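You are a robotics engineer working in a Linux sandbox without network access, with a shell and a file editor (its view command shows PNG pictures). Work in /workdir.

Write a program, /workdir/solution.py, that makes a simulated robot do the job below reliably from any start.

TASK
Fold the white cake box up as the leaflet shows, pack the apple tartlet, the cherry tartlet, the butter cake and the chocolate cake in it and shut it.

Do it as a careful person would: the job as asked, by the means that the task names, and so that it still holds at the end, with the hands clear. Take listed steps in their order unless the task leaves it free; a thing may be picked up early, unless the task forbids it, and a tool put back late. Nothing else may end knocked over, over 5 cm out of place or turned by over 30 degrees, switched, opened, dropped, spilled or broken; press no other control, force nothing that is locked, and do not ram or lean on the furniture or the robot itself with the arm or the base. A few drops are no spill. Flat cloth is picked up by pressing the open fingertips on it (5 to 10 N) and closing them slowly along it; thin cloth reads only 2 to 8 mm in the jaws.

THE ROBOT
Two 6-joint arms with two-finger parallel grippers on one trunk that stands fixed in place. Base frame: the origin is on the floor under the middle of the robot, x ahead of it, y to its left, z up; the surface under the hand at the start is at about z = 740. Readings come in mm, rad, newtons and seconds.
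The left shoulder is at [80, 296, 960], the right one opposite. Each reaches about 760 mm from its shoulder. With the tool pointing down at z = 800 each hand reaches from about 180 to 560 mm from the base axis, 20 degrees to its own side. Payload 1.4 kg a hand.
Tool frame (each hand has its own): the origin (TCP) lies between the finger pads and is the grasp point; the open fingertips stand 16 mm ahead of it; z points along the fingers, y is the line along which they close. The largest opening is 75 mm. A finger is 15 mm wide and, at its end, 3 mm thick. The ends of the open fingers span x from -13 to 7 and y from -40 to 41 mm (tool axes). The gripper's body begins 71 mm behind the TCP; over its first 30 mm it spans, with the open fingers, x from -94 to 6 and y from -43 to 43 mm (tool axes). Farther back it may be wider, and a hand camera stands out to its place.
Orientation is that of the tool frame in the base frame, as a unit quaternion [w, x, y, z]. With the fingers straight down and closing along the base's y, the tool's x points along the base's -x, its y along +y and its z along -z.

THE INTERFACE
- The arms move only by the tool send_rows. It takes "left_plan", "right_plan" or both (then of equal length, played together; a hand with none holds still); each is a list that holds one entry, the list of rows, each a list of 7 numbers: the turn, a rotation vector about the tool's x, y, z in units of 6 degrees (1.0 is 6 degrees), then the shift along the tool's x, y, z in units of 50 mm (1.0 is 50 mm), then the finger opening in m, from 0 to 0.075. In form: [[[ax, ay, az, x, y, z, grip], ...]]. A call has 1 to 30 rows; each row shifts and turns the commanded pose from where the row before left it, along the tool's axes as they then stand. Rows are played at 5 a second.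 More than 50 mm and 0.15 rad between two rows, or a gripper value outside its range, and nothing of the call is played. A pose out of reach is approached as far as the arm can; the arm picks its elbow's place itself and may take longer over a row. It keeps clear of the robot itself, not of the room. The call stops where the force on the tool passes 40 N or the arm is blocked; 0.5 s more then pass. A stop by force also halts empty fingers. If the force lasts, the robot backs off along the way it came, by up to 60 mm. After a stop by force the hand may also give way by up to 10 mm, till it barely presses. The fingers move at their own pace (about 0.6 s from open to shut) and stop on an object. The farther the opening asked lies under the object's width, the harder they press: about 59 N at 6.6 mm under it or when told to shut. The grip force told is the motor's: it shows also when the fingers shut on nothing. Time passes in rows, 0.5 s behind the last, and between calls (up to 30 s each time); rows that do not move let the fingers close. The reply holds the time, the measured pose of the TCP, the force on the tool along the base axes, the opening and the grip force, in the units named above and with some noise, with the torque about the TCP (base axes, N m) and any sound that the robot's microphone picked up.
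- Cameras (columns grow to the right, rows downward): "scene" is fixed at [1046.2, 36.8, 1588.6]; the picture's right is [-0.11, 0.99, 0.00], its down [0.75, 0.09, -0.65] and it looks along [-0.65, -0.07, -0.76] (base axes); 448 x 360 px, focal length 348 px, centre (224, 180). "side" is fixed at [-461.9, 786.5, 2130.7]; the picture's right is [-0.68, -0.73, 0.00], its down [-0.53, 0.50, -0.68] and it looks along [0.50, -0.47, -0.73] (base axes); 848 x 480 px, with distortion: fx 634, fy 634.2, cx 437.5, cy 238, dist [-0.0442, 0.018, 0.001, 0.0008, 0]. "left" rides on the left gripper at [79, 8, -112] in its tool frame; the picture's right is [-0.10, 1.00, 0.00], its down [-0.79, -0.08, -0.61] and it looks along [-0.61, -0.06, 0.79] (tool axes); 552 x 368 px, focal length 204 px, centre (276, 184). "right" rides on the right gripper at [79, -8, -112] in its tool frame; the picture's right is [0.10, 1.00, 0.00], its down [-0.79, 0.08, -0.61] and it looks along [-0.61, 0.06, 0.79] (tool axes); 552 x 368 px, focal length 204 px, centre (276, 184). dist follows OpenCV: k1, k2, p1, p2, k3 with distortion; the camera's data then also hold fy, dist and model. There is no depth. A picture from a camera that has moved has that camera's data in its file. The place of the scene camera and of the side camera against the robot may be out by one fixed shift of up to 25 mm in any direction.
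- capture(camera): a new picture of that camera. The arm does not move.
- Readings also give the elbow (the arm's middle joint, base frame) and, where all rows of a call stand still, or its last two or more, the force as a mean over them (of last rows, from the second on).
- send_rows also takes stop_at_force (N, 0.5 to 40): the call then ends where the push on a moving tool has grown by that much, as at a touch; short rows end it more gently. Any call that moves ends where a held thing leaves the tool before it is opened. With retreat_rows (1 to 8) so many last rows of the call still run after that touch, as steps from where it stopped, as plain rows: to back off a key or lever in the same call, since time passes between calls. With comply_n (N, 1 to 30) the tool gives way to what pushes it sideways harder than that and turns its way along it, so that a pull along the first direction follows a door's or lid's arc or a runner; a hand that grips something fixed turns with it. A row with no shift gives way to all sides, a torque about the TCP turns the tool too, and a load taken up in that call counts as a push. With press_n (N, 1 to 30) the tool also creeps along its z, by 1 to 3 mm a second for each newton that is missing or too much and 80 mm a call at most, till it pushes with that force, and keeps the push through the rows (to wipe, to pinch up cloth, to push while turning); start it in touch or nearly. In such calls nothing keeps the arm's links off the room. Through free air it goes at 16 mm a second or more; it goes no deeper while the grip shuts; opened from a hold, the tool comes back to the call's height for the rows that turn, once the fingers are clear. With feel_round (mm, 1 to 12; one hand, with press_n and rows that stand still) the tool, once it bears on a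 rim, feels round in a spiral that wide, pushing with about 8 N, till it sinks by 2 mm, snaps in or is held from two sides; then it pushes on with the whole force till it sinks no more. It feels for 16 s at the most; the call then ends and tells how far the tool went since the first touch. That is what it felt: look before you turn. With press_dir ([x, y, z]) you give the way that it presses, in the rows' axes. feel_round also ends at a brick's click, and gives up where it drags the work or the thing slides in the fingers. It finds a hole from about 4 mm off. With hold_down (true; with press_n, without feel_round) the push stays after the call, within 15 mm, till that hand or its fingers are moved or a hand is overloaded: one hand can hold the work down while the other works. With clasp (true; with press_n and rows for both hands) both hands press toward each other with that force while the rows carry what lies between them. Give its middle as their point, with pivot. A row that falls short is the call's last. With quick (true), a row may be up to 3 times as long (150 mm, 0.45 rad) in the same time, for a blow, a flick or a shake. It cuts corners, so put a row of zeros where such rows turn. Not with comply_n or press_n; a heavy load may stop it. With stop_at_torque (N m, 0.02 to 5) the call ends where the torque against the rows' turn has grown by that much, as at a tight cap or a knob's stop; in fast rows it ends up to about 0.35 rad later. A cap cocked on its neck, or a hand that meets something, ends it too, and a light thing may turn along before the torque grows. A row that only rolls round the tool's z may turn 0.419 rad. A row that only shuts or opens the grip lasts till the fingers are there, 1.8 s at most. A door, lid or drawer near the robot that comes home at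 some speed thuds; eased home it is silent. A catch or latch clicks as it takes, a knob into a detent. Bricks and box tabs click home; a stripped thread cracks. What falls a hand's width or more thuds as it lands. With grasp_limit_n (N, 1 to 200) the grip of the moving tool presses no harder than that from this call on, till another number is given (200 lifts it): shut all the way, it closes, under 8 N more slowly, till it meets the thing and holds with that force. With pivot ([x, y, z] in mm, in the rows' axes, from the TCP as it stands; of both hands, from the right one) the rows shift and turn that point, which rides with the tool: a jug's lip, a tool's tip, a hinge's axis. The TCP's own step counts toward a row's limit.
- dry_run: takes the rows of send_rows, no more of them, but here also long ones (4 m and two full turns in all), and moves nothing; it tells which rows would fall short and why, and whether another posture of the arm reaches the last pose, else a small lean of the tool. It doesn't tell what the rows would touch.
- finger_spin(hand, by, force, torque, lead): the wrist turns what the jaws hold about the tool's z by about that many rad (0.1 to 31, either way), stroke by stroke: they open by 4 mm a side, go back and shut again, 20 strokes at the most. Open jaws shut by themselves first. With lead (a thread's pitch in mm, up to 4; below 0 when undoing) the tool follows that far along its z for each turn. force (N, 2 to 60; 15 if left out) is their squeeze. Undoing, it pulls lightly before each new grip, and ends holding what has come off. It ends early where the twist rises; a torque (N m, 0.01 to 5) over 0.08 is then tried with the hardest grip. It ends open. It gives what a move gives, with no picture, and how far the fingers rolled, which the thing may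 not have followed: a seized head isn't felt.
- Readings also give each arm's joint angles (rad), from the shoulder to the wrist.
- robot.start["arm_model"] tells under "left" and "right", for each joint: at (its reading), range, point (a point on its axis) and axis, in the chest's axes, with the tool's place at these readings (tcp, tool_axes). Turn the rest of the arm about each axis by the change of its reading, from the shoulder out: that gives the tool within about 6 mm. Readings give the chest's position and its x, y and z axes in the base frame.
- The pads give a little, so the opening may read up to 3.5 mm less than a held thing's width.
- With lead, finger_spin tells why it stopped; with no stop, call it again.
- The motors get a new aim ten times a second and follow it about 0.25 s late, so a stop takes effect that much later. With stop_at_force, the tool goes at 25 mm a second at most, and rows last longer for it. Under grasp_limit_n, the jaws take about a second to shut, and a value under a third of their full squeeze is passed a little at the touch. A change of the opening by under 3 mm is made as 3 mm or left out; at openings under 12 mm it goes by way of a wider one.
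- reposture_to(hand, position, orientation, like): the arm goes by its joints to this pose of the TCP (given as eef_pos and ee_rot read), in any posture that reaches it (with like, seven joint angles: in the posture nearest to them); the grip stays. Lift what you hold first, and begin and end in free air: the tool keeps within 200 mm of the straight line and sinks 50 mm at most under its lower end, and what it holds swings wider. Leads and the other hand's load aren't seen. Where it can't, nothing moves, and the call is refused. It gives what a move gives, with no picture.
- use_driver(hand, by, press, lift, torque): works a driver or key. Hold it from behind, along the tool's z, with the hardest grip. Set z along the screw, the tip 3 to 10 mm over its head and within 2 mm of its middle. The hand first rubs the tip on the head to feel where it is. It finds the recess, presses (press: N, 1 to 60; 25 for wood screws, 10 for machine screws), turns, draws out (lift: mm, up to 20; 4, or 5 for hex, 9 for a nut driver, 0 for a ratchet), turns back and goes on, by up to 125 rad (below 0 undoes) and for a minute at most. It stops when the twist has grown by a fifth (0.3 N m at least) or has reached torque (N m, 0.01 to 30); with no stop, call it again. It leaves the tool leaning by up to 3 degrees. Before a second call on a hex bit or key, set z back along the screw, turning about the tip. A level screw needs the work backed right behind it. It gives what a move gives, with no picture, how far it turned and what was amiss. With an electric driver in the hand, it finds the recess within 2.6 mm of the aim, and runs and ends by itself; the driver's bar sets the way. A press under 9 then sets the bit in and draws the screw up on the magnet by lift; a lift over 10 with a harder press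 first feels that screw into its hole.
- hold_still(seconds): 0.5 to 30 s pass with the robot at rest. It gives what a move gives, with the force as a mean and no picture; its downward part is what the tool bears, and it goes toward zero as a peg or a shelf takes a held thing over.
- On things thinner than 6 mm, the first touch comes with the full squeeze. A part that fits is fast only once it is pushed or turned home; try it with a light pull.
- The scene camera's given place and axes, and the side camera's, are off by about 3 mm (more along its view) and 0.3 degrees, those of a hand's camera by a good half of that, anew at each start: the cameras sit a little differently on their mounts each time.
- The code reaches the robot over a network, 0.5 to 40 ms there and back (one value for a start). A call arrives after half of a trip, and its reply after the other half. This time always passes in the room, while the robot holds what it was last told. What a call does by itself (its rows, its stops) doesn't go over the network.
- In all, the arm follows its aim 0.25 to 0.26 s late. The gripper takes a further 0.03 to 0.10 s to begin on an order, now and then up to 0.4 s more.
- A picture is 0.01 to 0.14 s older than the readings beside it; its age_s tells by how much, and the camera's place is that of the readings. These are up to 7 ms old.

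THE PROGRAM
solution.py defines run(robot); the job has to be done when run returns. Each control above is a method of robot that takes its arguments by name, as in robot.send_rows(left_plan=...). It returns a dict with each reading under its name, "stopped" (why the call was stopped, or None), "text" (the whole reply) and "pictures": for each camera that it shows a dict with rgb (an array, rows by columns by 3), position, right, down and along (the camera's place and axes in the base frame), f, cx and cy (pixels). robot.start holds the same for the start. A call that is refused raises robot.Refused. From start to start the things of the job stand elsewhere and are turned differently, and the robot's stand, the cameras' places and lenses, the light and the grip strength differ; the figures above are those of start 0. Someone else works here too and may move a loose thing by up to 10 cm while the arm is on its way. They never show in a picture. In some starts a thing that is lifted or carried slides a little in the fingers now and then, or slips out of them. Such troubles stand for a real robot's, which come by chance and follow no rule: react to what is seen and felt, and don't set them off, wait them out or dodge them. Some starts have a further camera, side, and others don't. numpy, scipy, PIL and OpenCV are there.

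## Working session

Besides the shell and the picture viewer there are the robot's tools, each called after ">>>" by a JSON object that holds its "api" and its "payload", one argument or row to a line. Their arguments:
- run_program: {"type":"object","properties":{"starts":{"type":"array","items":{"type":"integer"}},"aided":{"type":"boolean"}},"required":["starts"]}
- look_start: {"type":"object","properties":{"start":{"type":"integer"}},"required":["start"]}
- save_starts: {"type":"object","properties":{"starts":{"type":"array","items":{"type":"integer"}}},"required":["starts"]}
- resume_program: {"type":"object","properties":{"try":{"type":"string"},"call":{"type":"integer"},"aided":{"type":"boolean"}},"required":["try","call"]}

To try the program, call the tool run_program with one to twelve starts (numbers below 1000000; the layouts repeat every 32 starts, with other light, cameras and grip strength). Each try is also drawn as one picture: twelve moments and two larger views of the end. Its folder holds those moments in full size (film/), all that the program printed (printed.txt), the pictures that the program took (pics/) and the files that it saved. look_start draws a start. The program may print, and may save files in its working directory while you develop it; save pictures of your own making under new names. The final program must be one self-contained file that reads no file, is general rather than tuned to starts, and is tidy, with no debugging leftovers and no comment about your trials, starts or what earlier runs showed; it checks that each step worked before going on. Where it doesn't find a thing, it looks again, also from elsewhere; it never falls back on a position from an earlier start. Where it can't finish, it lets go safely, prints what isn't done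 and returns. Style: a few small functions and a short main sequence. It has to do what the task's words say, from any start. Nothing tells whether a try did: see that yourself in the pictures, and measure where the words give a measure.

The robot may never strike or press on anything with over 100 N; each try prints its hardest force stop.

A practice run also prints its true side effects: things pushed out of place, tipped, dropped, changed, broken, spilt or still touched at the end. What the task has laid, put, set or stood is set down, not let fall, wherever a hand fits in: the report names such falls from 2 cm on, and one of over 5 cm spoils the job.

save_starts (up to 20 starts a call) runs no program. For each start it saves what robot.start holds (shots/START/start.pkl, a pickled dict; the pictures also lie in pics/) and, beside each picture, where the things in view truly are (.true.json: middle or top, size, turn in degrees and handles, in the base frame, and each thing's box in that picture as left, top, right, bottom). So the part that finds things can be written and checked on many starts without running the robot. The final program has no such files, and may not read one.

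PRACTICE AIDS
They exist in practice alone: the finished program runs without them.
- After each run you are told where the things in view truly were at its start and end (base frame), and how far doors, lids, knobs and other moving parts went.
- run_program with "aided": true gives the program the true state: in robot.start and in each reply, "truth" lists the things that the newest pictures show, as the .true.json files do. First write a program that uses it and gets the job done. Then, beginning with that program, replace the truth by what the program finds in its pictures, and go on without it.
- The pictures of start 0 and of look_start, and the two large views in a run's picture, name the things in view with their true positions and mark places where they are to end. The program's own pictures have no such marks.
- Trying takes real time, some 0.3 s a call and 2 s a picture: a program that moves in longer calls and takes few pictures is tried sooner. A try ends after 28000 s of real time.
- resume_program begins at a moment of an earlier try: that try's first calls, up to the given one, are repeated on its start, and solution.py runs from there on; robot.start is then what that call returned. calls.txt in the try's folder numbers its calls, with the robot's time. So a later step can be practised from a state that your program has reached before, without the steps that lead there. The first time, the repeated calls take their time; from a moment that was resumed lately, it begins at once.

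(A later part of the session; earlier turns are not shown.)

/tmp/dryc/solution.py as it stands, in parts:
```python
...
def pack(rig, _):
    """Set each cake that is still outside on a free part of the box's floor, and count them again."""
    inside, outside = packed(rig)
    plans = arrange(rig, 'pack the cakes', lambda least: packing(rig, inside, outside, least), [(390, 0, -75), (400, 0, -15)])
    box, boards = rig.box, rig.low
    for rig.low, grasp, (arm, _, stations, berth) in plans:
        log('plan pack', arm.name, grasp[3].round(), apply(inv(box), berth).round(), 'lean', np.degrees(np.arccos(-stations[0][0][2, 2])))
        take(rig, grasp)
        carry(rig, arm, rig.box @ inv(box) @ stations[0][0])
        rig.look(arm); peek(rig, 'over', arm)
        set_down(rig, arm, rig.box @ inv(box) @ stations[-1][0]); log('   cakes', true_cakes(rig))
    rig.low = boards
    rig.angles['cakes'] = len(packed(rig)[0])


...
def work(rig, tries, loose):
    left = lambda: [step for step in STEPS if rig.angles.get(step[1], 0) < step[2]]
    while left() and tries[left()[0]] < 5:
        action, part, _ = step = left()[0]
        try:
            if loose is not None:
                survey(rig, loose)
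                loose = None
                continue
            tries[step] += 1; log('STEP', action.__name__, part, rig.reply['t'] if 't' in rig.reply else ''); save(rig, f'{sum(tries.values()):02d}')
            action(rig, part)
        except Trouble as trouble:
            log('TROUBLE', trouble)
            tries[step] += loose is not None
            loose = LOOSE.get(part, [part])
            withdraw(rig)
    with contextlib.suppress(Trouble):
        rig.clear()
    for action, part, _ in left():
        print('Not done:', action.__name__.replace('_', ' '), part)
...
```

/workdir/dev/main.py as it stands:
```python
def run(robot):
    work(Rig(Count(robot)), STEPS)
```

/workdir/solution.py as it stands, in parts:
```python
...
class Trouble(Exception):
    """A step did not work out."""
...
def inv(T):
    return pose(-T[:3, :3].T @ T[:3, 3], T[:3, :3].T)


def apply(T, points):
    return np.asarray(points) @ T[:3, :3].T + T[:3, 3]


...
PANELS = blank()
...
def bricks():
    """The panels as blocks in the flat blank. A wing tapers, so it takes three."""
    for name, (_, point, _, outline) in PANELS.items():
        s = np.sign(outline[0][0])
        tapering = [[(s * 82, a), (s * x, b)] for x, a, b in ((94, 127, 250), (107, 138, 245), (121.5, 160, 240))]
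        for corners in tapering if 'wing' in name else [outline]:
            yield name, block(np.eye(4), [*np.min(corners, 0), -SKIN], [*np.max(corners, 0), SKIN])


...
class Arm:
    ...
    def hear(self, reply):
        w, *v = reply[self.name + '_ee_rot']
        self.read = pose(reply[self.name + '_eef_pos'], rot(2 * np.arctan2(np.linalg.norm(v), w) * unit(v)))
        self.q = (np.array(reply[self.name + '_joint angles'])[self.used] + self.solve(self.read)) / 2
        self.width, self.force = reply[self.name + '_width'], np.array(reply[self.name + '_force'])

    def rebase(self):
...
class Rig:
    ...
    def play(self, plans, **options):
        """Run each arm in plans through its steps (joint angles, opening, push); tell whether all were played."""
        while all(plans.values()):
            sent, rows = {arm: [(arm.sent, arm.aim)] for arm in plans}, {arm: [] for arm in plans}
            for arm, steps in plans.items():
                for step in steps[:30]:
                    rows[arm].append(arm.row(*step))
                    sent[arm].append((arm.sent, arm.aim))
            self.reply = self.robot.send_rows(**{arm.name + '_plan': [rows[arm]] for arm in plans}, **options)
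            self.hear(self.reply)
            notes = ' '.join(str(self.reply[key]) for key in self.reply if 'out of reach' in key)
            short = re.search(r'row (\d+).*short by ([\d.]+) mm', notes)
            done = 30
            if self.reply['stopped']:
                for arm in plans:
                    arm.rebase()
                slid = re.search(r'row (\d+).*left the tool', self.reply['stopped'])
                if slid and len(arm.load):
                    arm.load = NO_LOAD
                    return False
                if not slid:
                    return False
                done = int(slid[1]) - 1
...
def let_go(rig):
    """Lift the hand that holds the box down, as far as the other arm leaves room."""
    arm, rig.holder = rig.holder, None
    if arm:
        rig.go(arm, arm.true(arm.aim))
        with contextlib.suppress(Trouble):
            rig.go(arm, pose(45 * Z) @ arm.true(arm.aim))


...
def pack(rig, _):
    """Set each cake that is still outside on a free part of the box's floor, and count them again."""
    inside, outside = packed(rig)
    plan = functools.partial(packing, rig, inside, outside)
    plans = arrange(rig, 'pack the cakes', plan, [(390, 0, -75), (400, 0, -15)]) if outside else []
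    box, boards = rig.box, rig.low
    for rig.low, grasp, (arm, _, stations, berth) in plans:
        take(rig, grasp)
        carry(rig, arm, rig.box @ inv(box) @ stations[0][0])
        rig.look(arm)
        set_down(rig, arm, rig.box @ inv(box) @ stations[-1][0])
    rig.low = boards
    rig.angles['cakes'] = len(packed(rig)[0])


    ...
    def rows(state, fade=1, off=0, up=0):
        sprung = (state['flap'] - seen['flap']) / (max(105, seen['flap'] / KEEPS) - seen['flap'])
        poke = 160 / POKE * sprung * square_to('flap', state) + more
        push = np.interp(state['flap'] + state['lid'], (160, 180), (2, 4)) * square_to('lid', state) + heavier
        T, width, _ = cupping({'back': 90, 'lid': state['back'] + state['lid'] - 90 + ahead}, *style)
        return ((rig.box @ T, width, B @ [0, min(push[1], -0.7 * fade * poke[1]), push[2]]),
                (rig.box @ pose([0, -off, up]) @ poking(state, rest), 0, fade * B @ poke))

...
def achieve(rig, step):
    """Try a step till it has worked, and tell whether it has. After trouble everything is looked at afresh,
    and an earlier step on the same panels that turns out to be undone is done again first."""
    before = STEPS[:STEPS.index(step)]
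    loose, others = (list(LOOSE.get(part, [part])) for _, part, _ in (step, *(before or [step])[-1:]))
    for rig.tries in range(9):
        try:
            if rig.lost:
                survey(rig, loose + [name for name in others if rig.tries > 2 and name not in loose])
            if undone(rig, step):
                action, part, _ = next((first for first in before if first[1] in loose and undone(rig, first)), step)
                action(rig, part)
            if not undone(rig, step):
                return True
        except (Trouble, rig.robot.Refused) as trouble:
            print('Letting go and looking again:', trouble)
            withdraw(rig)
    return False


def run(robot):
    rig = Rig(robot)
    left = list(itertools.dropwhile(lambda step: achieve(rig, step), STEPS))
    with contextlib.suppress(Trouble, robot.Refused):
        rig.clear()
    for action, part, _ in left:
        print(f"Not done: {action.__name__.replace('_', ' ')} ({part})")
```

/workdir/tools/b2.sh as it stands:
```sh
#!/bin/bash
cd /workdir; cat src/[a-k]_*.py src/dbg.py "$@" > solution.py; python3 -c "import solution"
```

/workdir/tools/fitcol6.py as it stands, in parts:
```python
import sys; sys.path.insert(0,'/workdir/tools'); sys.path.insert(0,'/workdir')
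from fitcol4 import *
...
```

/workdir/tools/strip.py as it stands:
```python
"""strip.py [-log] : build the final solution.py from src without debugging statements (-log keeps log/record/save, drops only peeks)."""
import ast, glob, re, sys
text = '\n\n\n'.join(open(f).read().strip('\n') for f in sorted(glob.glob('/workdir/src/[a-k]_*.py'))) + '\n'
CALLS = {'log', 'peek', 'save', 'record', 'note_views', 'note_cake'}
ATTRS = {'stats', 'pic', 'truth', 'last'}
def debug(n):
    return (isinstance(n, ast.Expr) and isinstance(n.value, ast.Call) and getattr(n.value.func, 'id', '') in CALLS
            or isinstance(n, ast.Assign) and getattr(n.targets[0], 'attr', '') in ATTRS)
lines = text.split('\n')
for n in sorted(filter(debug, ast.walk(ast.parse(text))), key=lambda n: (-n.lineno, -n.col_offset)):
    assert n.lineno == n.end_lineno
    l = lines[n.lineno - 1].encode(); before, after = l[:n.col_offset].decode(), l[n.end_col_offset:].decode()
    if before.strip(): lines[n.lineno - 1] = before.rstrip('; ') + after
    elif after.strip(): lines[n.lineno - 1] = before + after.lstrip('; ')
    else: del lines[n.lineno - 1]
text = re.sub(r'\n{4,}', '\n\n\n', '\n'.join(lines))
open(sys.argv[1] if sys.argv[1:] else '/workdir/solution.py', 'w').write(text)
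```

```bash
cd /workdir && cat > /tmp/e.py <<'E'
import sys; sys.path.insert(0,'/workdir/tools'); from ed import *
sub('c_arm', "        self.width, self.force = reply[self.name + '_width'], np.array(reply[self.name + '_force'])\n",
    "        self.width = reply[self.name + '_width']\n        self.force = np.array(reply[self.name + '_force'])\n")
sub('b_box', "for name, (_, point, _, outline) in PANELS.items():", "for name, (*_, outline) in PANELS.items():")
sub('i_pack', "(arm, _, stations, berth) in plans:", "(arm, _, stations, _) in plans:")
sub('i_pack', "apply(inv(box), berth).round(), ", "apply(inv(box), stations[-1][0][:3, 3]).round(), ")
sub('e_rig', """            self.reply = self.robot.send_rows(**{arm.name + '_plan': [rows[arm]] for arm in plans}, **options)
""", """            try:
                self.reply = self.robot.send_rows(**{arm.name + '_plan': [rows[arm]] for arm in plans}, **options)
            except self.robot.Refused as refusal:
                for arm in plans:
                    arm.sent, arm.aim = sent[arm][0]
                raise Trouble('a move was refused') from refusal
""")
sub('k_main', "except (Trouble, rig.robot.Refused) as trouble:", "except Trouble as trouble:")
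sub('k_main', "suppress(Trouble, robot.Refused)", "suppress(Trouble)")
E
python3 /tmp/e.py && sed -i "s/ATTRS = {'stats'/ATTRS = {'force', 'stats'/" tools/strip.py && tools/b2.sh dev/main.py && python3 tools/dry.py 3 20 | cut -c1-100 && python3 tools/strip.py && python3 -c "import solution" && grep -n "\.force\|truth\|\.last\|\.pic\b" solution.py; wc -l solution.py; cp solution.py dev/final_v1.py; md5sum solution.py; python3 -c "print([(n, n%32) for n in (3001,3040,3075,3108,3143,3176,3212,3245,3281,3316,3350,3391)])"
```

```text
3: ok sim 1207s cpu 21s moves 8 
20: ok sim 1163s cpu 18s moves 6 
1837 solution.py
52379262c9ed54796a192a8e2a0caadc  solution.py
[(3001, 25), (3040, 0), (3075, 3), (3108, 4), (3143, 7), (3176, 8), (3212, 12), (3245, 13), (3281, 17), (3316, 20), (3350, 22), (3391, 31)]
```

>>> {"api": "run_program", "payload": {
  "starts": [3001,3040,3075,3109,3143,3176,3212,3245,3281,3316,3350,3391]
}}

```text
start 3001: the program ran to its end; ended at 1458 s after 566 calls; force stops 0; side effects: none; picture: runs/084_start3001/film.png
truly, at the start (base frame, mm): white cake box middle [401.0, 128.0, 741.0], turned -123.0 degrees; apple tartlet middle [551.0, 314.0, 757.0], turned 11.0 degrees; white cake box inside top [402.0, 127.0, 743.0], turned -123.0 degrees; cherry tartlet middle [535.0, 399.0, 757.0], turned 51.0 degrees; butter cake middle [498.0, -202.0, 757.0], turned 152.0 degrees; chocolate cake middle [416.0, -175.0, 757.0], turned -168.0 degrees; white cake box right side middle [341.0, 36.0, 741.0], turned to 0.0 degrees (shut 90.0, open 0.0); white cake box right front ear middle [257.0, 90.0, 741.0], turned to -0.0 degrees (shut 90.0, open 0.0); white cake box right back ear middle [422.0, -17.0, 741.0], turned to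 0.0 degrees (shut 90.0, open 0.0); white cake box front wall middle [319.0, 181.0, 741.0], turned to -0.0 degrees (shut 90.0, open 0.0); cake board middle [457.0, -189.0, 744.0], turned 72.0 degrees; white cake box wall top middle [296.0, 196.0, 741.0], turned to -0.0 degrees (shut 90.0, open 0.0); white cake box right lid wing middle [508.0, -61.0, 741.0], turned to 0.0 degrees (shut 90.0, open 0.0); white cake box back wall middle [483.0, 74.0, 741.0], turned to -0.0 degrees (shut 90.0, open 0.0); white cake box inner wall middle [274.0, 210.0, 741.0], turned to 0.0 degrees (shut 90.0, open 0.0); white cake box lid middle [560.0, 24.0, 741.0], turned to 0.0 degrees (shut 90.0, open 0.0)
truly, at the end (base frame, mm): white cake box middle [401.0, -28.0, 741.0], turned -12.0 degrees; apple tartlet middle [374.0, 11.0, 752.0], turned 42.0 degrees; cherry tartlet middle [364.0, -43.0, 752.0], turned -71.0 degrees; butter cake middle [442.0, -7.0, 752.0], turned 178.0 degrees; chocolate cake middle [430.0, -66.0, 752.0], turned -141.0 degrees; tartlet board middle [543.0, 357.0, 744.0], turned 11.0 degrees; cake board middle [457.0, -189.0, 744.0], turned 72.0 degrees; white cake box wall top middle [386.0, -97.0, 788.0], turned to 90.6 degrees (shut 90.0, open 0.0); white cake box left front ear middle [330.0, -85.0, 765.0], turned to 89.6 degrees (shut 90.0, open 0.0); white cake box front wall middle [386.0, -100.0, 765.0], turned to 89.4 degrees (shut 90.0, open 0.0); white cake box inner wall middle [387.0, -94.0, 765.0], turned to 89.9 degrees (shut 90.0, open 0.0); white cake box lid flap middle [388.0, -89.0, 767.0], turned to 84.6 degrees (shut 90.0, open 0.0); white cake box right front ear middle [442.0, -109.0, 765.0], turned to 89.6 degrees (shut 90.0, open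 0.0); white cake box left back ear middle [358.0, 54.0, 765.0], turned to 89.4 degrees (shut 90.0, open 0.0); white cake box back wall middle [417.0, 46.0, 765.0], turned to 87.4 degrees (shut 90.0, open 0.0); white cake box lid middle [403.0, -21.0, 787.0], turned to 93.6 degrees (shut 90.0, open 0.0)
truly, parts that move: white cake box right side turns from 90 (shut) to 0 (open) degrees: 0 at the start, 0 to 144.8 on the way, 89.7 at the end; white cake box right front ear turns from 90 (shut) to 0 (open) degrees: -0 at the start, -24.1 to 153.8 on the way, 89.6 at the end; white cake box right back ear turns from 90 (shut) to 0 (open) degrees: 0 at the start, -24.1 to 155.8 on the way, 89.4 at the end; white cake box front wall turns from 90 (shut) to 0 (open) degrees: -0 at the start, -2.1 to 90.7 on the way, 89.4 at the end; white cake box wall top turns from 90 (shut) to 0 (open) degrees: -0 at the start, -0.1 to 98.1 on the way, 90.6 at the end; white cake box right lid wing turns from 90 (shut) to 0 (open) degrees: 0 at the start, 0 to 152 on the way, 89.5 at the end; white cake box back wall turns from 90 (shut) to 0 (open) degrees: -0 at the start, -9.9 to 90.6 on the way, 87.4 at the end; white cake box inner wall turns from 90 (shut) to 0 (open) degrees: 0 at the start, 0 to 109.8 on the way, 89.9 at the end

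start 3040: the program ran to its end; ended at 1638 s after 627 calls; force stops 0; side effects: none; picture: runs/084_start3040/film.png
truly, at the start (base frame, mm): white cake box middle [377.0, 157.0, 741.0], turned -110.0 degrees; apple tartlet middle [441.0, 354.0, 757.0], turned 62.0 degrees; white cake box inside top [379.0, 157.0, 743.0], turned -110.0 degrees; cherry tartlet middle [365.0, 395.0, 757.0], turned 102.0 degrees; butter cake middle [371.0, -107.0, 757.0], turned -88.0 degrees; chocolate cake middle [389.0, -191.0, 757.0], turned -48.0 degrees; white cake box left front ear middle [322.0, 295.0, 741.0], turned to -0.0 degrees (shut 90.0, open 0.0); white cake box right side middle [339.0, 54.0, 741.0], turned to 0.0 degrees (shut 90.0, open 0.0); white cake box wall top middle [260.0, 201.0, 741.0], turned to -0.0 degrees (shut 90.0, open 0.0); white cake box front wall middle [286.0, 191.0, 741.0], turned to -0.0 degrees (shut 90.0, open 0.0); white cake box left side middle [416.0, 261.0, 741.0], turned to 0.0 degrees (shut 90.0, open 0.0); white cake box inner wall middle [236.0, 210.0, 741.0], turned to 0.0 degrees (shut 90.0, open 0.0); white cake box right front ear middle [245.0, 89.0, 741.0], turned to -0.0 degrees (shut 90.0, open 0.0); tartlet board middle [403.0, 375.0, 744.0], turned 62.0 degrees; cake board middle [380.0, -149.0, 744.0], turned -168.0 degrees; white cake box right back ear middle [430.0, 20.0, 741.0], turned to 0.0 degrees (shut 90.0, open 0.0)
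truly, at the end (base frame, mm): white cake box middle [450.0, 42.0, 741.0], turned -1.0 degrees; apple tartlet middle [417.0, 75.0, 752.0], turned 23.0 degrees; cherry tartlet middle [486.0, 13.0, 752.0], turned -179.0 degrees; chocolate cake middle [411.0, 18.0, 752.0], turned 54.0 degrees; tartlet board middle [403.0, 375.0, 744.0], turned 62.0 degrees; cake board middle [380.0, -149.0, 744.0], turned -168.0 degrees; white cake box left back ear middle [392.0, 115.0, 765.0], turned to 89.4 degrees (shut 90.0, open 0.0); white cake box back wall middle [452.0, 117.0, 765.0], turned to 87.4 degrees (shut 90.0, open 0.0); white cake box left lid wing middle [370.0, 49.0, 769.0], turned to 94.6 degrees (shut 90.0, open 0.0); white cake box left side middle [363.0, 44.0, 765.0], turned to 90.0 degrees (shut 90.0, open 0.0); white cake box lid middle [450.0, 49.0, 787.0], turned to 93.7 degrees (shut 90.0, open 0.0); white cake box left front ear middle [391.0, -27.0, 765.0], turned to 89.6 degrees (shut 90.0, open 0.0); white cake box wall top middle [448.0, -29.0, 788.0], turned to 90.8 degrees (shut 90.0, open 0.0)
truly, parts that move: white cake box left front ear turns from 90 (shut) to 0 (open) degrees: -0 at the start, -25 to 154.4 on the way, 89.6 at the end; white cake box right side turns from 90 (shut) to 0 (open) degrees: 0 at the start, 0 to 144.7 on the way, 89.9 at the end; white cake box wall top turns from 90 (shut) to 0 (open) degrees: -0 at the start, -0 to 97.5 on the way, 90.8 at the end; white cake box front wall turns from 90 (shut) to 0 (open) degrees: -0 at the start, -2 to 90.6 on the way, 89.4 at the end; white cake box left side turns from 90 (shut) to 0 (open) degrees: 0 at the start, 0 to 145.1 on the way, 90 at the end; white cake box inner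 wall turns from 90 (shut) to 0 (open) degrees: 0 at the start, 0 to 107.9 on the way, 89.7 at the end; white cake box right front ear turns from 90 (shut) to 0 (open) degrees: -0 at the start, -23.7 to 155.5 on the way, 89.6 at the end; white cake box right back ear turns from 90 (shut) to 0 (open) degrees: 0 at the start, -23.7 to 151.9 on the way, 89.4 at the end
Letting go and looking again: the hold gave way
Letting go and looking again: the hold gave way

start 3075: the program ran to its end; ended at 1381 s after 537 calls; force stops 0; side effects: none; picture: runs/084_start3075/film.png
truly, at the start (base frame, mm): white cake box middle [408.0, -87.0, 741.0], turned -67.0 degrees; apple tartlet middle [370.0, 294.0, 757.0], turned 154.0 degrees; white cake box inside top [409.0, -86.0, 743.0], turned -67.0 degrees; cherry tartlet middle [333.0, 216.0, 757.0], turned -166.0 degrees; butter cake middle [507.0, -286.0, 757.0], turned -68.0 degrees; chocolate cake middle [554.0, -359.0, 757.0], turned -28.0 degrees; white cake box left front ear middle [273.0, -24.0, 741.0], turned to -0.0 degrees (shut 90.0, open 0.0); white cake box left side middle [365.0, 15.0, 741.0], turned to 0.0 degrees (shut 90.0, open 0.0); white cake box left back ear middle [455.0, 52.0, 741.0], turned to 0.0 degrees (shut 90.0, open 0.0); white cake box front wall middle [318.0, -125.0, 741.0], turned to -0.0 degrees (shut 90.0, open 0.0); white cake box wall top middle [293.0, -135.0, 741.0], turned to -0.0 degrees (shut 90.0, open 0.0); tartlet board middle [352.0, 255.0, 744.0], turned 154.0 degrees; white cake box inner wall middle [268.0, -145.0, 741.0], turned to 0.0 degrees (shut 90.0, open 0.0); white cake box back wall middle [498.0, -49.0, 741.0], turned to -0.0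 degrees (shut 90.0, open 0.0); white cake box left lid wing middle [548.0, 79.0, 741.0], turned to 0.0 degrees (shut 90.0, open 0.0); cake board middle [531.0, -323.0, 744.0], turned -148.0 degrees
truly, at the end (base frame, mm): white cake box middle [461.0, 5.0, 741.0], turned 0.0 degrees; apple tartlet middle [424.0, 38.0, 752.0], turned 98.0 degrees; white cake box inside top [461.0, 7.0, 743.0], turned 0.0 degrees; cherry tartlet middle [422.0, -21.0, 752.0], turned -64.0 degrees; butter cake middle [498.0, 39.0, 752.0], turned 9.0 degrees; chocolate cake middle [494.0, -23.0, 752.0], turned 79.0 degrees; tartlet board middle [352.0, 255.0, 744.0], turned 154.0 degrees; cake board middle [531.0, -323.0, 744.0], turned -148.0 degrees; white cake box left back ear middle [401.0, 77.0, 765.0], turned to 89.5 degrees (shut 90.0, open 0.0); white cake box left front ear middle [403.0, -65.0, 765.0], turned to 89.6 degrees (shut 90.0, open 0.0); white cake box back wall middle [462.0, 80.0, 765.0], turned to 87.4 degrees (shut 90.0, open 0.0); white cake box wall top middle [461.0, -66.0, 789.0], turned to 88.8 degrees (shut 90.0, open 0.0); white cake box front wall middle [461.0, -69.0, 765.0], turned to 89.4 degrees (shut 90.0, open 0.0); white cake box inner wall middle [461.0, -62.0, 766.0], turned to 90.4 degrees (shut 90.0, open 0.0); white cake box lid flap middle [461.0, -57.0, 767.0], turned to 85.9 degrees (shut 90.0, open 0.0); white cake box left lid wing middle [378.0, 10.0, 769.0], turned to 87.7 degrees (shut 90.0, open 0.0)
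truly, parts that move: white cake box left front ear turns from 90 (shut) to 0 (open) degrees: -0 at the start, -23 to 150 on the way, 89.6 at the end; white cake box left side turns from 90 (shut) to 0 (open) degrees: 0 at the start, 0 to 144.4 on the way, 89.4 at the end; white cake box left back ear turns from 90 (shut) to 0 (open) degrees: 0 at the start, -23 to 156.2 on the way, 89.5 at the end; white cake box front wall turns from 90 (shut) to 0 (open) degrees: -0 at the start, -1.3 to 90.6 on the way, 89.4 at the end; white cake box wall top turns from 90 (shut) to 0 (open) degrees: -0 at the start, -0 to 97.6 on the way, 88.8 at the end; white cake box inner wall turns from 90 (shut) to 0 (open) degrees: 0 at the start, 0 to 109.7 on the way, 90.4 at the end; white cake box back wall turns from 90 (shut) to 0 (open) degrees: -0 at the start, -3.2 to 90.6 on the way, 87.4 at the end; white cake box left lid wing turns from 90 (shut) to 0 (open) degrees: 0 at the start, 0 to 150.3 on the way, 87.7 at the end

start 3109: the program ran to its end; ended at 1413 s after 566 calls; force stops 0; side effects: none; picture: runs/084_start3109/film.png
truly, at the start (base frame, mm): white cake box middle [402.0, 20.0, 741.0], turned -111.0 degrees; apple tartlet middle [459.0, 272.0, 757.0], turned -11.0 degrees; white cake box inside top [403.0, 20.0, 743.0], turned -111.0 degrees; cherry tartlet middle [475.0, 356.0, 757.0], turned 29.0 degrees; butter cake middle [408.0, -265.0, 757.0], turned 178.0 degrees; chocolate cake middle [323.0, -277.0, 757.0], turned -142.0 degrees; white cake box left front ear middle [348.0, 159.0, 741.0], turned to -0.0 degrees (shut 90.0, open 0.0); white cake box right side middle [362.0, -83.0, 741.0], turned to 0.0 degrees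 (shut 90.0, open 0.0); white cake box left side middle [441.0, 123.0, 741.0], turned to 0.0 degrees (shut 90.0, open 0.0); white cake box right front ear middle [269.0, -47.0, 741.0], turned to -0.0 degrees (shut 90.0, open 0.0); white cake box wall top middle [285.0, 65.0, 741.0], turned to -0.0 degrees (shut 90.0, open 0.0); white cake box front wall middle [311.0, 55.0, 741.0], turned to -0.0 degrees (shut 90.0, open 0.0); white cake box inner wall middle [261.0, 74.0, 741.0], turned to 0.0 degrees (shut 90.0, open 0.0); tartlet board middle [467.0, 314.0, 744.0], turned -11.0 degrees; white cake box right back ear middle [453.0, -117.0, 741.0], turned to 0.0 degrees (shut 90.0, open 0.0); cake board middle [365.0, -271.0, 744.0], turned 98.0 degrees
truly, at the end (base frame, mm): white cake box middle [469.0, -9.0, 741.0], turned -2.0 degrees; apple tartlet middle [439.0, 23.0, 752.0], turned -98.0 degrees; white cake box inside top [470.0, -7.0, 743.0], turned -2.0 degrees; cherry tartlet middle [431.0, -39.0, 752.0], turned 102.0 degrees; chocolate cake middle [502.0, -38.0, 752.0], turned -76.0 degrees; cake board middle [365.0, -271.0, 744.0], turned 98.0 degrees; tartlet board middle [467.0, 314.0, 744.0], turned -11.0 degrees; white cake box left back ear middle [411.0, 64.0, 765.0], turned to 89.4 degrees (shut 90.0, open 0.0); white cake box left front ear middle [410.0, -78.0, 765.0], turned to 89.6 degrees (shut 90.0, open 0.0); white cake box wall top middle [468.0, -80.0, 788.0], turned to 92.4 degrees (shut 90.0, open 0.0); white cake box back wall middle [472.0, 66.0, 765.0], turned to 87.4 degrees (shut 90.0, open 0.0); white cake box front wall middle [467.0, -83.0, 765.0], turned to 89.4 degrees (shut 90.0, open 0.0); white cake box inner wall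 middle [468.0, -76.0, 765.0], turned to 86.8 degrees (shut 90.0, open 0.0); white cake box lid flap middle [468.0, -72.0, 766.0], turned to 85.7 degrees (shut 90.0, open 0.0); white cake box left lid wing middle [388.0, -2.0, 769.0], turned to 92.0 degrees (shut 90.0, open 0.0); white cake box left side middle [383.0, -7.0, 765.0], turned to 89.7 degrees (shut 90.0, open 0.0)
truly, parts that move: white cake box left front ear turns from 90 (shut) to 0 (open) degrees: -0 at the start, -13.4 to 154 on the way, 89.6 at the end; white cake box right side turns from 90 (shut) to 0 (open) degrees: 0 at the start, 0 to 152 on the way, 90.4 at the end; white cake box left side turns from 90 (shut) to 0 (open) degrees: 0 at the start, 0 to 140.9 on the way, 89.7 at the end; white cake box right front ear turns from 90 (shut) to 0 (open) degrees: -0 at the start, -48.8 to 155.3 on the way, 89.6 at the end; white cake box wall top turns from 90 (shut) to 0 (open) degrees: -0 at the start, -0.2 to 97.4 on the way, 92.4 at the end; white cake box front wall turns from 90 (shut) to 0 (open) degrees: -0 at the start, -1.9 to 90.8 on the way, 89.4 at the end; white cake box inner wall turns from 90 (shut) to 0 (open) degrees: 0 at the start, 0 to 108.9 on the way, 86.8 at the end; white cake box right back ear turns from 90 (shut) to 0 (open) degrees: 0 at the start, -49.2 to 156.2 on the way, 89.4 at the end

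start 3143: the program ran to its end; ended at 1441 s after 558 calls; force stops 0; side effects: none; picture: runs/084_start3143/film.png
truly, at the start (base frame, mm): white cake box middle [457.0, -94.0, 741.0], turned -99.0 degrees; apple tartlet middle [342.0, 184.0, 757.0], turned -53.0 degrees; white cake box inside top [458.0, -94.0, 743.0], turned -99.0 degrees; cherry tartlet middle [410.0, 236.0, 757.0], turned -13.0 degrees; butter cake middle [451.0, -289.0, 757.0], turned -174.0 degrees; chocolate cake middle [368.0, -312.0, 757.0], turned -134.0 degrees; white cake box left front ear middle [376.0, 31.0, 741.0], turned to -0.0 degrees (shut 90.0, open 0.0); tartlet board middle [376.0, 210.0, 744.0], turned -53.0 degrees; white cake box inner wall middle [307.0, -69.0, 741.0], turned to 0.0 degrees (shut 90.0, open 0.0); white cake box wall top middle [334.0, -73.0, 741.0], turned to -0.0 degrees (shut 90.0, open 0.0); white cake box front wall middle [360.0, -78.0, 741.0], turned to -0.0 degrees (shut 90.0, open 0.0); white cake box left side middle [475.0, 15.0, 741.0], turned to 0.0 degrees (shut 90.0, open 0.0); white cake box left back ear middle [570.0, -1.0, 741.0], turned to 0.0 degrees (shut 90.0, open 0.0); white cake box right front ear middle [340.0, -186.0, 741.0], turned to -0.0 degrees (shut 90.0, open 0.0); white cake box back wall middle [553.0, -110.0, 741.0], turned to -0.0 degrees (shut 90.0, open 0.0); white cake box right side middle [439.0, -202.0, 741.0], turned to 0.0 degrees (shut 90.0, open 0.0)
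truly, at the end (base frame, mm): white cake box middle [455.0, -31.0, 741.0], turned -1.0 degrees; apple tartlet middle [419.0, -1.0, 752.0], turned 0.0 degrees; white cake box inside top [455.0, -30.0, 743.0], turned -1.0 degrees; cherry tartlet middle [488.0, -61.0, 752.0], turned 6.0 degrees; butter cake middle [418.0, -57.0, 752.0], turned -61.0 degrees; chocolate cake middle [490.0, -1.0, 752.0], turned -25.0 degrees; cake board middle [410.0, -300.0, 744.0], turned 106.0 degrees; tartlet board middle [376.0, 210.0, 744.0], turned -53.0 degrees; white cake box left front ear middle [395.0, -101.0, 765.0], turned to 89.6 degrees (shut 90.0, open 0.0); white cake box wall top middle [453.0, -102.0, 789.0], turned to 88.7 degrees (shut 90.0, open 0.0); white cake box front wall middle [453.0, -106.0, 765.0], turned to 89.4 degrees (shut 90.0, open 0.0); white cake box inner wall middle [453.0, -99.0, 765.0], turned to 91.6 degrees (shut 90.0, open 0.0); white cake box lid flap middle [453.0, -95.0, 767.0], turned to 85.0 degrees (shut 90.0, open 0.0); white cake box left back ear middle [396.0, 41.0, 765.0], turned to 89.4 degrees (shut 90.0, open 0.0); white cake box left side middle [368.0, -29.0, 765.0], turned to 89.4 degrees (shut 90.0, open 0.0); white cake box right front ear middle [510.0, -104.0, 765.0], turned to 89.6 degrees (shut 90.0, open 0.0)
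truly, parts that move: white cake box left front ear turns from 90 (shut) to 0 (open) degrees: -0 at the start, -37.1 to 154.5 on the way, 89.6 at the end; white cake box inner wall turns from 90 (shut) to 0 (open) degrees: 0 at the start, 0 to 110.6 on the way, 91.6 at the end; white cake box wall top turns from 90 (shut) to 0 (open) degrees: -0 at the start, -0.3 to 98.5 on the way, 88.7 at the end; white cake box front wall turns from 90 (shut) to 0 (open) degrees: -0 at the start, -1.8 to 90.8 on the way, 89.4 at the end; white cake box left side turns from 90 (shut) to 0 (open) degrees: 0 at the start, 0 to 149 on the way, 89.4 at the end; white cake box left back ear turns from 90 (shut) to 0 (open) degrees: 0 at the start, -37 to 154.9 on the way, 89.4 at the end; white cake box right front ear turns from 90 (shut) to 0 (open) degrees: -0 at the start, -52.1 to 150.6 on the way, 89.6 at the end; white cake box back wall turns from 90 (shut) to 0 (open) degrees: -0 at the start, -3 to 90.6 on the way, 87.5 at the end

start 3176: the program ran to its end; ended at 1278 s after 503 calls; force stops 0; side effects: none; picture: runs/084_start3176/film.png
truly, at the start (base frame, mm): white cake box middle [335.0, -4.0, 741.0], turned -86.0 degrees; apple tartlet middle [340.0, 368.0, 757.0], turned 116.0 degrees; white cake box inside top [337.0, -4.0, 743.0], turned -86.0 degrees; cherry tartlet middle [262.0, 331.0, 757.0], turned 156.0 degrees; butter cake middle [554.0, -258.0, 757.0], turned 179.0 degrees; chocolate cake middle [469.0, -272.0, 757.0], turned -141.0 degrees; white cake box left side middle [327.0, 106.0, 741.0], turned to 0.0 degrees (shut 90.0, open 0.0); white cake box left front ear middle [228.0, 98.0, 741.0], turned to -0.0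 degrees (shut 90.0, open 0.0); white cake box left back ear middle [424.0, 113.0, 741.0], turned to 0.0 degrees (shut 90.0, open 0.0); white cake box front wall middle [238.0, -11.0, 741.0], turned to -0.0 degrees (shut 90.0, open 0.0); white cake box wall top middle [211.0, -13.0, 741.0], turned to -0.0 degrees (shut 90.0, open 0.0); white cake box back wall middle [433.0, 3.0, 741.0], turned to -0.0 degrees (shut 90.0, open 0.0); white cake box inner wall middle [185.0, -15.0, 741.0], turned to 0.0 degrees (shut 90.0, open 0.0); white cake box left lid wing middle [521.0, 110.0, 741.0], turned to 0.0 degrees (shut 90.0, open 0.0); tartlet board middle [301.0, 349.0, 744.0], turned 116.0 degrees; white cake box right side middle [343.0, -114.0, 741.0], turned to 0.0 degrees (shut 90.0, open 0.0)
truly, at the end (base frame, mm): white cake box middle [456.0, 5.0, 741.0], turned -1.0 degrees; apple tartlet middle [420.0, 37.0, 752.0], turned 75.0 degrees; white cake box inside top [456.0, 7.0, 743.0], turned -1.0 degrees; cherry tartlet middle [419.0, -18.0, 752.0], turned -174.0 degrees; butter cake middle [490.0, 34.0, 752.0], turned -138.0 degrees; chocolate cake middle [489.0, -28.0, 752.0], turned -39.0 degrees; tartlet board middle [301.0, 349.0, 744.0], turned 116.0 degrees; cake board middle [511.0, -265.0, 744.0], turned 99.0 degrees; white cake box left back ear middle [398.0, 78.0, 765.0], turned to 89.4 degrees (shut 90.0, open 0.0); white cake box left front ear middle [397.0, -64.0, 765.0], turned to 89.6 degrees (shut 90.0, open 0.0); white cake box back wall middle [458.0, 80.0, 765.0], turned to 87.4 degrees (shut 90.0, open 0.0); white cake box wall top middle [455.0, -66.0, 789.0], turned to 88.9 degrees (shut 90.0, open 0.0); white cake box front wall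 middle [455.0, -69.0, 765.0], turned to 89.4 degrees (shut 90.0, open 0.0); white cake box inner wall middle [455.0, -63.0, 765.0], turned to 91.6 degrees (shut 90.0, open 0.0); white cake box lid flap middle [455.0, -58.0, 767.0], turned to 84.5 degrees (shut 90.0, open 0.0); white cake box left lid wing middle [375.0, 12.0, 769.0], turned to 90.5 degrees (shut 90.0, open 0.0)
truly, parts that move: white cake box left side turns from 90 (shut) to 0 (open) degrees: 0 at the start, 0 to 143.6 on the way, 89.4 at the end; white cake box left front ear turns from 90 (shut) to 0 (open) degrees: -0 at the start, -20.8 to 153.9 on the way, 89.6 at the end; white cake box left back ear turns from 90 (shut) to 0 (open) degrees: 0 at the start, -20.8 to 151.3 on the way, 89.4 at the end; white cake box front wall turns from 90 (shut) to 0 (open) degrees: -0 at the start, -0.3 to 90.8 on the way, 89.4 at the end; white cake box wall top turns from 90 (shut) to 0 (open) degrees: -0 at the start, -0.2 to 98.2 on the way, 88.9 at the end; white cake box back wall turns from 90 (shut) to 0 (open) degrees: -0 at the start, -3.5 to 90.5 on the way, 87.4 at the end; white cake box inner wall turns from 90 (shut) to 0 (open) degrees: 0 at the start, 0 to 108.5 on the way, 91.6 at the end; white cake box left lid wing turns from 90 (shut) to 0 (open) degrees: 0 at the start, 0 to 152.7 on the way, 90.5 at the end

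start 3212: the program ran to its end; ended at 1432 s after 550 calls; force stops 0; side effects: none; picture: runs/084_start3212/film.png
truly, at the start (base frame, mm): white cake box middle [447.0, -102.0, 741.0], turned -57.0 degrees; apple tartlet middle [442.0, 166.0, 757.0], turned 64.0 degrees; white cake box inside top [449.0, -101.0, 743.0], turned -57.0 degrees; cherry tartlet middle [365.0, 204.0, 757.0], turned 104.0 degrees; butter cake middle [332.0, -412.0, 757.0], turned -16.0 degrees; chocolate cake middle [418.0, -421.0, 757.0], turned 24.0 degrees; white cake box left front ear middle [304.0, -64.0, 741.0], turned to -0.0 degrees (shut 90.0, open 0.0); white cake box left side middle [387.0, -9.0, 741.0], turned to 0.0 degrees (shut 90.0, open 0.0); white cake box inner wall middle [321.0, -184.0, 741.0], turned to 0.0 degrees (shut 90.0, open 0.0); white cake box wall top middle [343.0, -169.0, 741.0], turned to -0.0 degrees (shut 90.0, open 0.0); white cake box front wall middle [365.0, -155.0, 741.0], turned to -0.0 degrees (shut 90.0, open 0.0); white cake box right front ear middle [423.0, -248.0, 741.0], turned to -0.0 degrees (shut 90.0, open 0.0); tartlet board middle [403.0, 185.0, 744.0], turned 64.0 degrees; white cake box left back ear middle [469.0, 44.0, 741.0], turned to 0.0 degrees (shut 90.0, open 0.0); white cake box right side middle [507.0, -194.0, 741.0], turned to 0.0 degrees (shut 90.0, open 0.0); cake board middle [375.0, -416.0, 744.0], turned -96.0 degrees
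truly, at the end (base frame, mm): white cake box middle [403.0, -1.0, 741.0], turned -172.0 degrees; white cake box inside top [403.0, -3.0, 743.0], turned -172.0 degrees; cherry tartlet middle [364.0, 23.0, 752.0], turned 78.0 degrees; butter cake middle [374.0, -40.0, 752.0], turned 91.0 degrees; chocolate cake middle [435.0, 29.0, 752.0], turned 138.0 degrees; cake board middle [375.0, -417.0, 744.0], turned -96.0 degrees; tartlet board middle [403.0, 176.0, 744.0], turned 60.0 degrees; white cake box right back ear middle [353.0, -80.0, 765.0], turned to 89.4 degrees (shut 90.0, open 0.0); white cake box wall top middle [393.0, 69.0, 789.0], turned to 90.1 degrees (shut 90.0, open 0.0); white cake box front wall middle [393.0, 73.0, 765.0], turned to 89.4 degrees (shut 90.0, open 0.0); white cake box inner wall middle [394.0, 66.0, 765.0], turned to 89.6 degrees (shut 90.0, open 0.0); white cake box lid flap middle [394.0, 61.0, 767.0], turned to 85.7 degrees (shut 90.0, open 0.0); white cake box back wall middle [413.0, -76.0, 765.0], turned to 87.6 degrees (shut 90.0, open 0.0); white cake box left front ear middle [450.0, 77.0, 765.0], turned to 89.6 degrees (shut 90.0, open 0.0); white cake box right lid wing middle [324.0, -16.0, 769.0], turned to 95.1 degrees (shut 90.0, open 0.0); white cake box right side middle [317.0, -13.0, 765.0], turned to 89.8 degrees (shut 90.0, open 0.0)
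truly, parts that move: white cake box left front ear turns from 90 (shut) to 0 (open) degrees: -0 at the start, -25.9 to 148.9 on the way, 89.6 at the end; white cake box left side turns from 90 (shut) to 0 (open) degrees: 0 at the start, 0 to 145.5 on the way, 89.4 at the end; white cake box inner wall turns from 90 (shut) to 0 (open) degrees: 0 at the start, 0 to 108.6 on the way, 89.6 at the end; white cake box wall top turns from 90 (shut) to 0 (open) degrees: -0 at the start, -0.1 to 97.7 on the way, 90.1 at the end; white cake box front wall turns from 90 (shut) to 0 (open) degrees: -0 at the start, -1.6 to 90.6 on the way, 89.4 at the end; white cake box right front ear turns from 90 (shut) to 0 (open) degrees: -0 at the start, -27.9 to 153.7 on the way, 89.6 at the end; white cake box left back ear turns from 90 (shut) to 0 (open) degrees: 0 at the start, -25.9 to 156.9 on the way, 89.4 at the end; white cake box right side turns from 90 (shut) to 0 (open) degrees: 0 at the start, 0 to 146.6 on the way, 89.8 at the end

start 3245: the program ran to its end; ended at 1343 s after 522 calls; force stops 0; side effects: none; picture: runs/084_start3245/film.png
truly, at the start (base frame, mm): white cake box middle [464.0, 5.0, 741.0], turned -60.0 degrees; apple tartlet middle [501.0, 350.0, 757.0], turned 68.0 degrees; white cake box inside top [465.0, 6.0, 743.0], turned -60.0 degrees; cherry tartlet middle [421.0, 383.0, 757.0], turned 108.0 degrees; butter cake middle [532.0, -303.0, 757.0], turned 75.0 degrees; chocolate cake middle [540.0, -217.0, 757.0], turned 115.0 degrees; white cake box left side middle [409.0, 101.0, 741.0], turned to 0.0 degrees (shut 90.0, open 0.0); white cake box left back ear middle [493.0, 149.0, 741.0], turned to 0.0 degrees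 (shut 90.0, open 0.0); white cake box left front ear middle [322.0, 51.0, 741.0], turned to -0.0 degrees (shut 90.0, open 0.0); tartlet board middle [461.0, 367.0, 744.0], turned 68.0 degrees; white cake box left lid wing middle [581.0, 188.0, 741.0], turned to 0.0 degrees (shut 90.0, open 0.0); white cake box back wall middle [548.0, 54.0, 741.0], turned to -0.0 degrees (shut 90.0, open 0.0); white cake box front wall middle [379.0, -44.0, 741.0], turned to -0.0 degrees (shut 90.0, open 0.0); white cake box wall top middle [356.0, -57.0, 741.0], turned to -0.0 degrees (shut 90.0, open 0.0); white cake box lid middle [629.0, 100.0, 741.0], turned to 0.0 degrees (shut 90.0, open 0.0); white cake box inner wall middle [333.0, -70.0, 741.0], turned to 0.0 degrees (shut 90.0, open 0.0)
truly, at the end (base frame, mm): white cake box middle [458.0, 6.0, 741.0], turned 0.0 degrees; white cake box inside top [458.0, 7.0, 743.0], turned 0.0 degrees; cherry tartlet middle [420.0, -25.0, 752.0], turned 178.0 degrees; butter cake middle [496.0, 38.0, 752.0], turned 78.0 degrees; chocolate cake middle [493.0, -28.0, 752.0], turned -149.0 degrees; tartlet board middle [461.0, 367.0, 744.0], turned 68.0 degrees; cake board middle [536.0, -260.0, 744.0], turned -5.0 degrees; white cake box left back ear middle [399.0, 77.0, 765.0], turned to 89.4 degrees (shut 90.0, open 0.0); white cake box left front ear middle [400.0, -65.0, 765.0], turned to 89.6 degrees (shut 90.0, open 0.0); white cake box wall top middle [458.0, -65.0, 789.0], turned to 89.7 degrees (shut 90.0, open 0.0); white cake box back wall middle [459.0, 81.0, 765.0], turned to 87.4 degrees (shut 90.0, open 0.0); white cake box front wall middle [458.0, -69.0, 765.0], turned to 89.4 degrees (shut 90.0, open 0.0); white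 cake box inner wall middle [458.0, -62.0, 765.0], turned to 90.8 degrees (shut 90.0, open 0.0); white cake box lid flap middle [458.0, -58.0, 767.0], turned to 84.5 degrees (shut 90.0, open 0.0); white cake box left lid wing middle [376.0, 11.0, 769.0], turned to 87.7 degrees (shut 90.0, open 0.0); white cake box right back ear middle [519.0, 76.0, 765.0], turned to 89.4 degrees (shut 90.0, open 0.0)
truly, parts that move: white cake box left side turns from 90 (shut) to 0 (open) degrees: 0 at the start, -0.1 to 142.4 on the way, 89.4 at the end; white cake box left back ear turns from 90 (shut) to 0 (open) degrees: 0 at the start, -17.3 to 155.1 on the way, 89.4 at the end; white cake box left front ear turns from 90 (shut) to 0 (open) degrees: -0 at the start, -17.4 to 156.8 on the way, 89.6 at the end; white cake box left lid wing turns from 90 (shut) to 0 (open) degrees: 0 at the start, 0 to 149.4 on the way, 87.7 at the end; white cake box back wall turns from 90 (shut) to 0 (open) degrees: -0 at the start, -6.9 to 90.6 on the way, 87.4 at the end; white cake box front wall turns from 90 (shut) to 0 (open) degrees: -0 at the start, -1.6 to 91.4 on the way, 89.4 at the end; white cake box wall top turns from 90 (shut) to 0 (open) degrees: -0 at the start, -0.2 to 97.2 on the way, 89.7 at the end; white cake box lid turns from 90 (shut) to 0 (open) degrees: 0 at the start, -0.2 to 93.7 on the way, 93.7 at the end

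start 3281: the program ran to its end; ended at 1365 s after 545 calls; force stops 0; side effects: none; picture: runs/084_start3281/film.png
truly, at the start (base frame, mm): white cake box middle [395.0, 28.0, 741.0], turned -55.0 degrees; apple tartlet middle [317.0, 274.0, 757.0], turned 40.0 degrees; white cake box inside top [396.0, 29.0, 743.0], turned -55.0 degrees; cherry tartlet middle [262.0, 341.0, 757.0], turned 80.0 degrees; butter cake middle [434.0, -327.0, 757.0], turned 122.0 degrees; chocolate cake middle [377.0, -262.0, 757.0], turned 162.0 degrees; white cake box wall top middle [292.0, -42.0, 741.0], turned to -0.0 degrees (shut 90.0, open 0.0); white cake box right front ear middle [375.0, -119.0, 741.0], turned to -0.0 degrees (shut 90.0, open 0.0); white cake box inner wall middle [270.0, -57.0, 741.0], turned to 0.0 degrees (shut 90.0, open 0.0); white cake box left back ear middle [412.0, 174.0, 741.0], turned to 0.0 degrees (shut 90.0, open 0.0); white cake box front wall middle [314.0, -27.0, 741.0], turned to -0.0 degrees (shut 90.0, open 0.0); white cake box left side middle [332.0, 119.0, 741.0], turned to 0.0 degrees (shut 90.0, open 0.0); tartlet board middle [289.0, 308.0, 744.0], turned 40.0 degrees; white cake box right side middle [457.0, -62.0, 741.0], turned to 0.0 degrees (shut 90.0, open 0.0); white cake box left lid wing middle [497.0, 220.0, 741.0], turned to 0.0 degrees (shut 90.0, open 0.0); white cake box left front ear middle [250.0, 62.0, 741.0], turned to -0.0 degrees (shut 90.0, open 0.0)
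truly, at the end (base frame, mm): white cake box middle [459.0, -28.0, 741.0], turned 0.0 degrees; apple tartlet middle [424.0, 3.0, 752.0], turned 18.0 degrees; cherry tartlet middle [423.0, -56.0, 752.0], turned 76.0 degrees; butter cake middle [495.0, 5.0, 752.0], turned 174.0 degrees; tartlet board middle [290.0, 308.0, 744.0], turned 39.0 degrees; cake board middle [405.0, -295.0, 744.0], turned 42.0 degrees; white cake box left front ear middle [401.0, -99.0, 765.0], turned to 89.6 degrees (shut 90.0, open 0.0); white cake box wall top middle [459.0, -99.0, 789.0], turned to 89.4 degrees (shut 90.0, open 0.0); white cake box front wall middle [459.0, -103.0, 765.0], turned to 89.4 degrees (shut 90.0, open 0.0); white cake box inner wall middle [459.0, -96.0, 765.0], turned to 89.9 degrees (shut 90.0, open 0.0); white cake box lid flap middle [459.0, -91.0, 767.0], turned to 86.0 degrees (shut 90.0, open 0.0); white cake box left back ear middle [398.0, 43.0, 765.0], turned to 89.4 degrees (shut 90.0, open 0.0); white cake box left side middle [372.0, -28.0, 765.0], turned to 89.4 degrees (shut 90.0, open 0.0); white cake box right front ear middle [516.0, -99.0, 765.0], turned to 89.6 degrees (shut 90.0, open 0.0); white cake box left lid wing middle [378.0, -24.0, 769.0], turned to 93.4 degrees (shut 90.0, open 0.0); white cake box back wall middle [459.0, 47.0, 765.0], turned to 87.5 degrees (shut 90.0, open 0.0)
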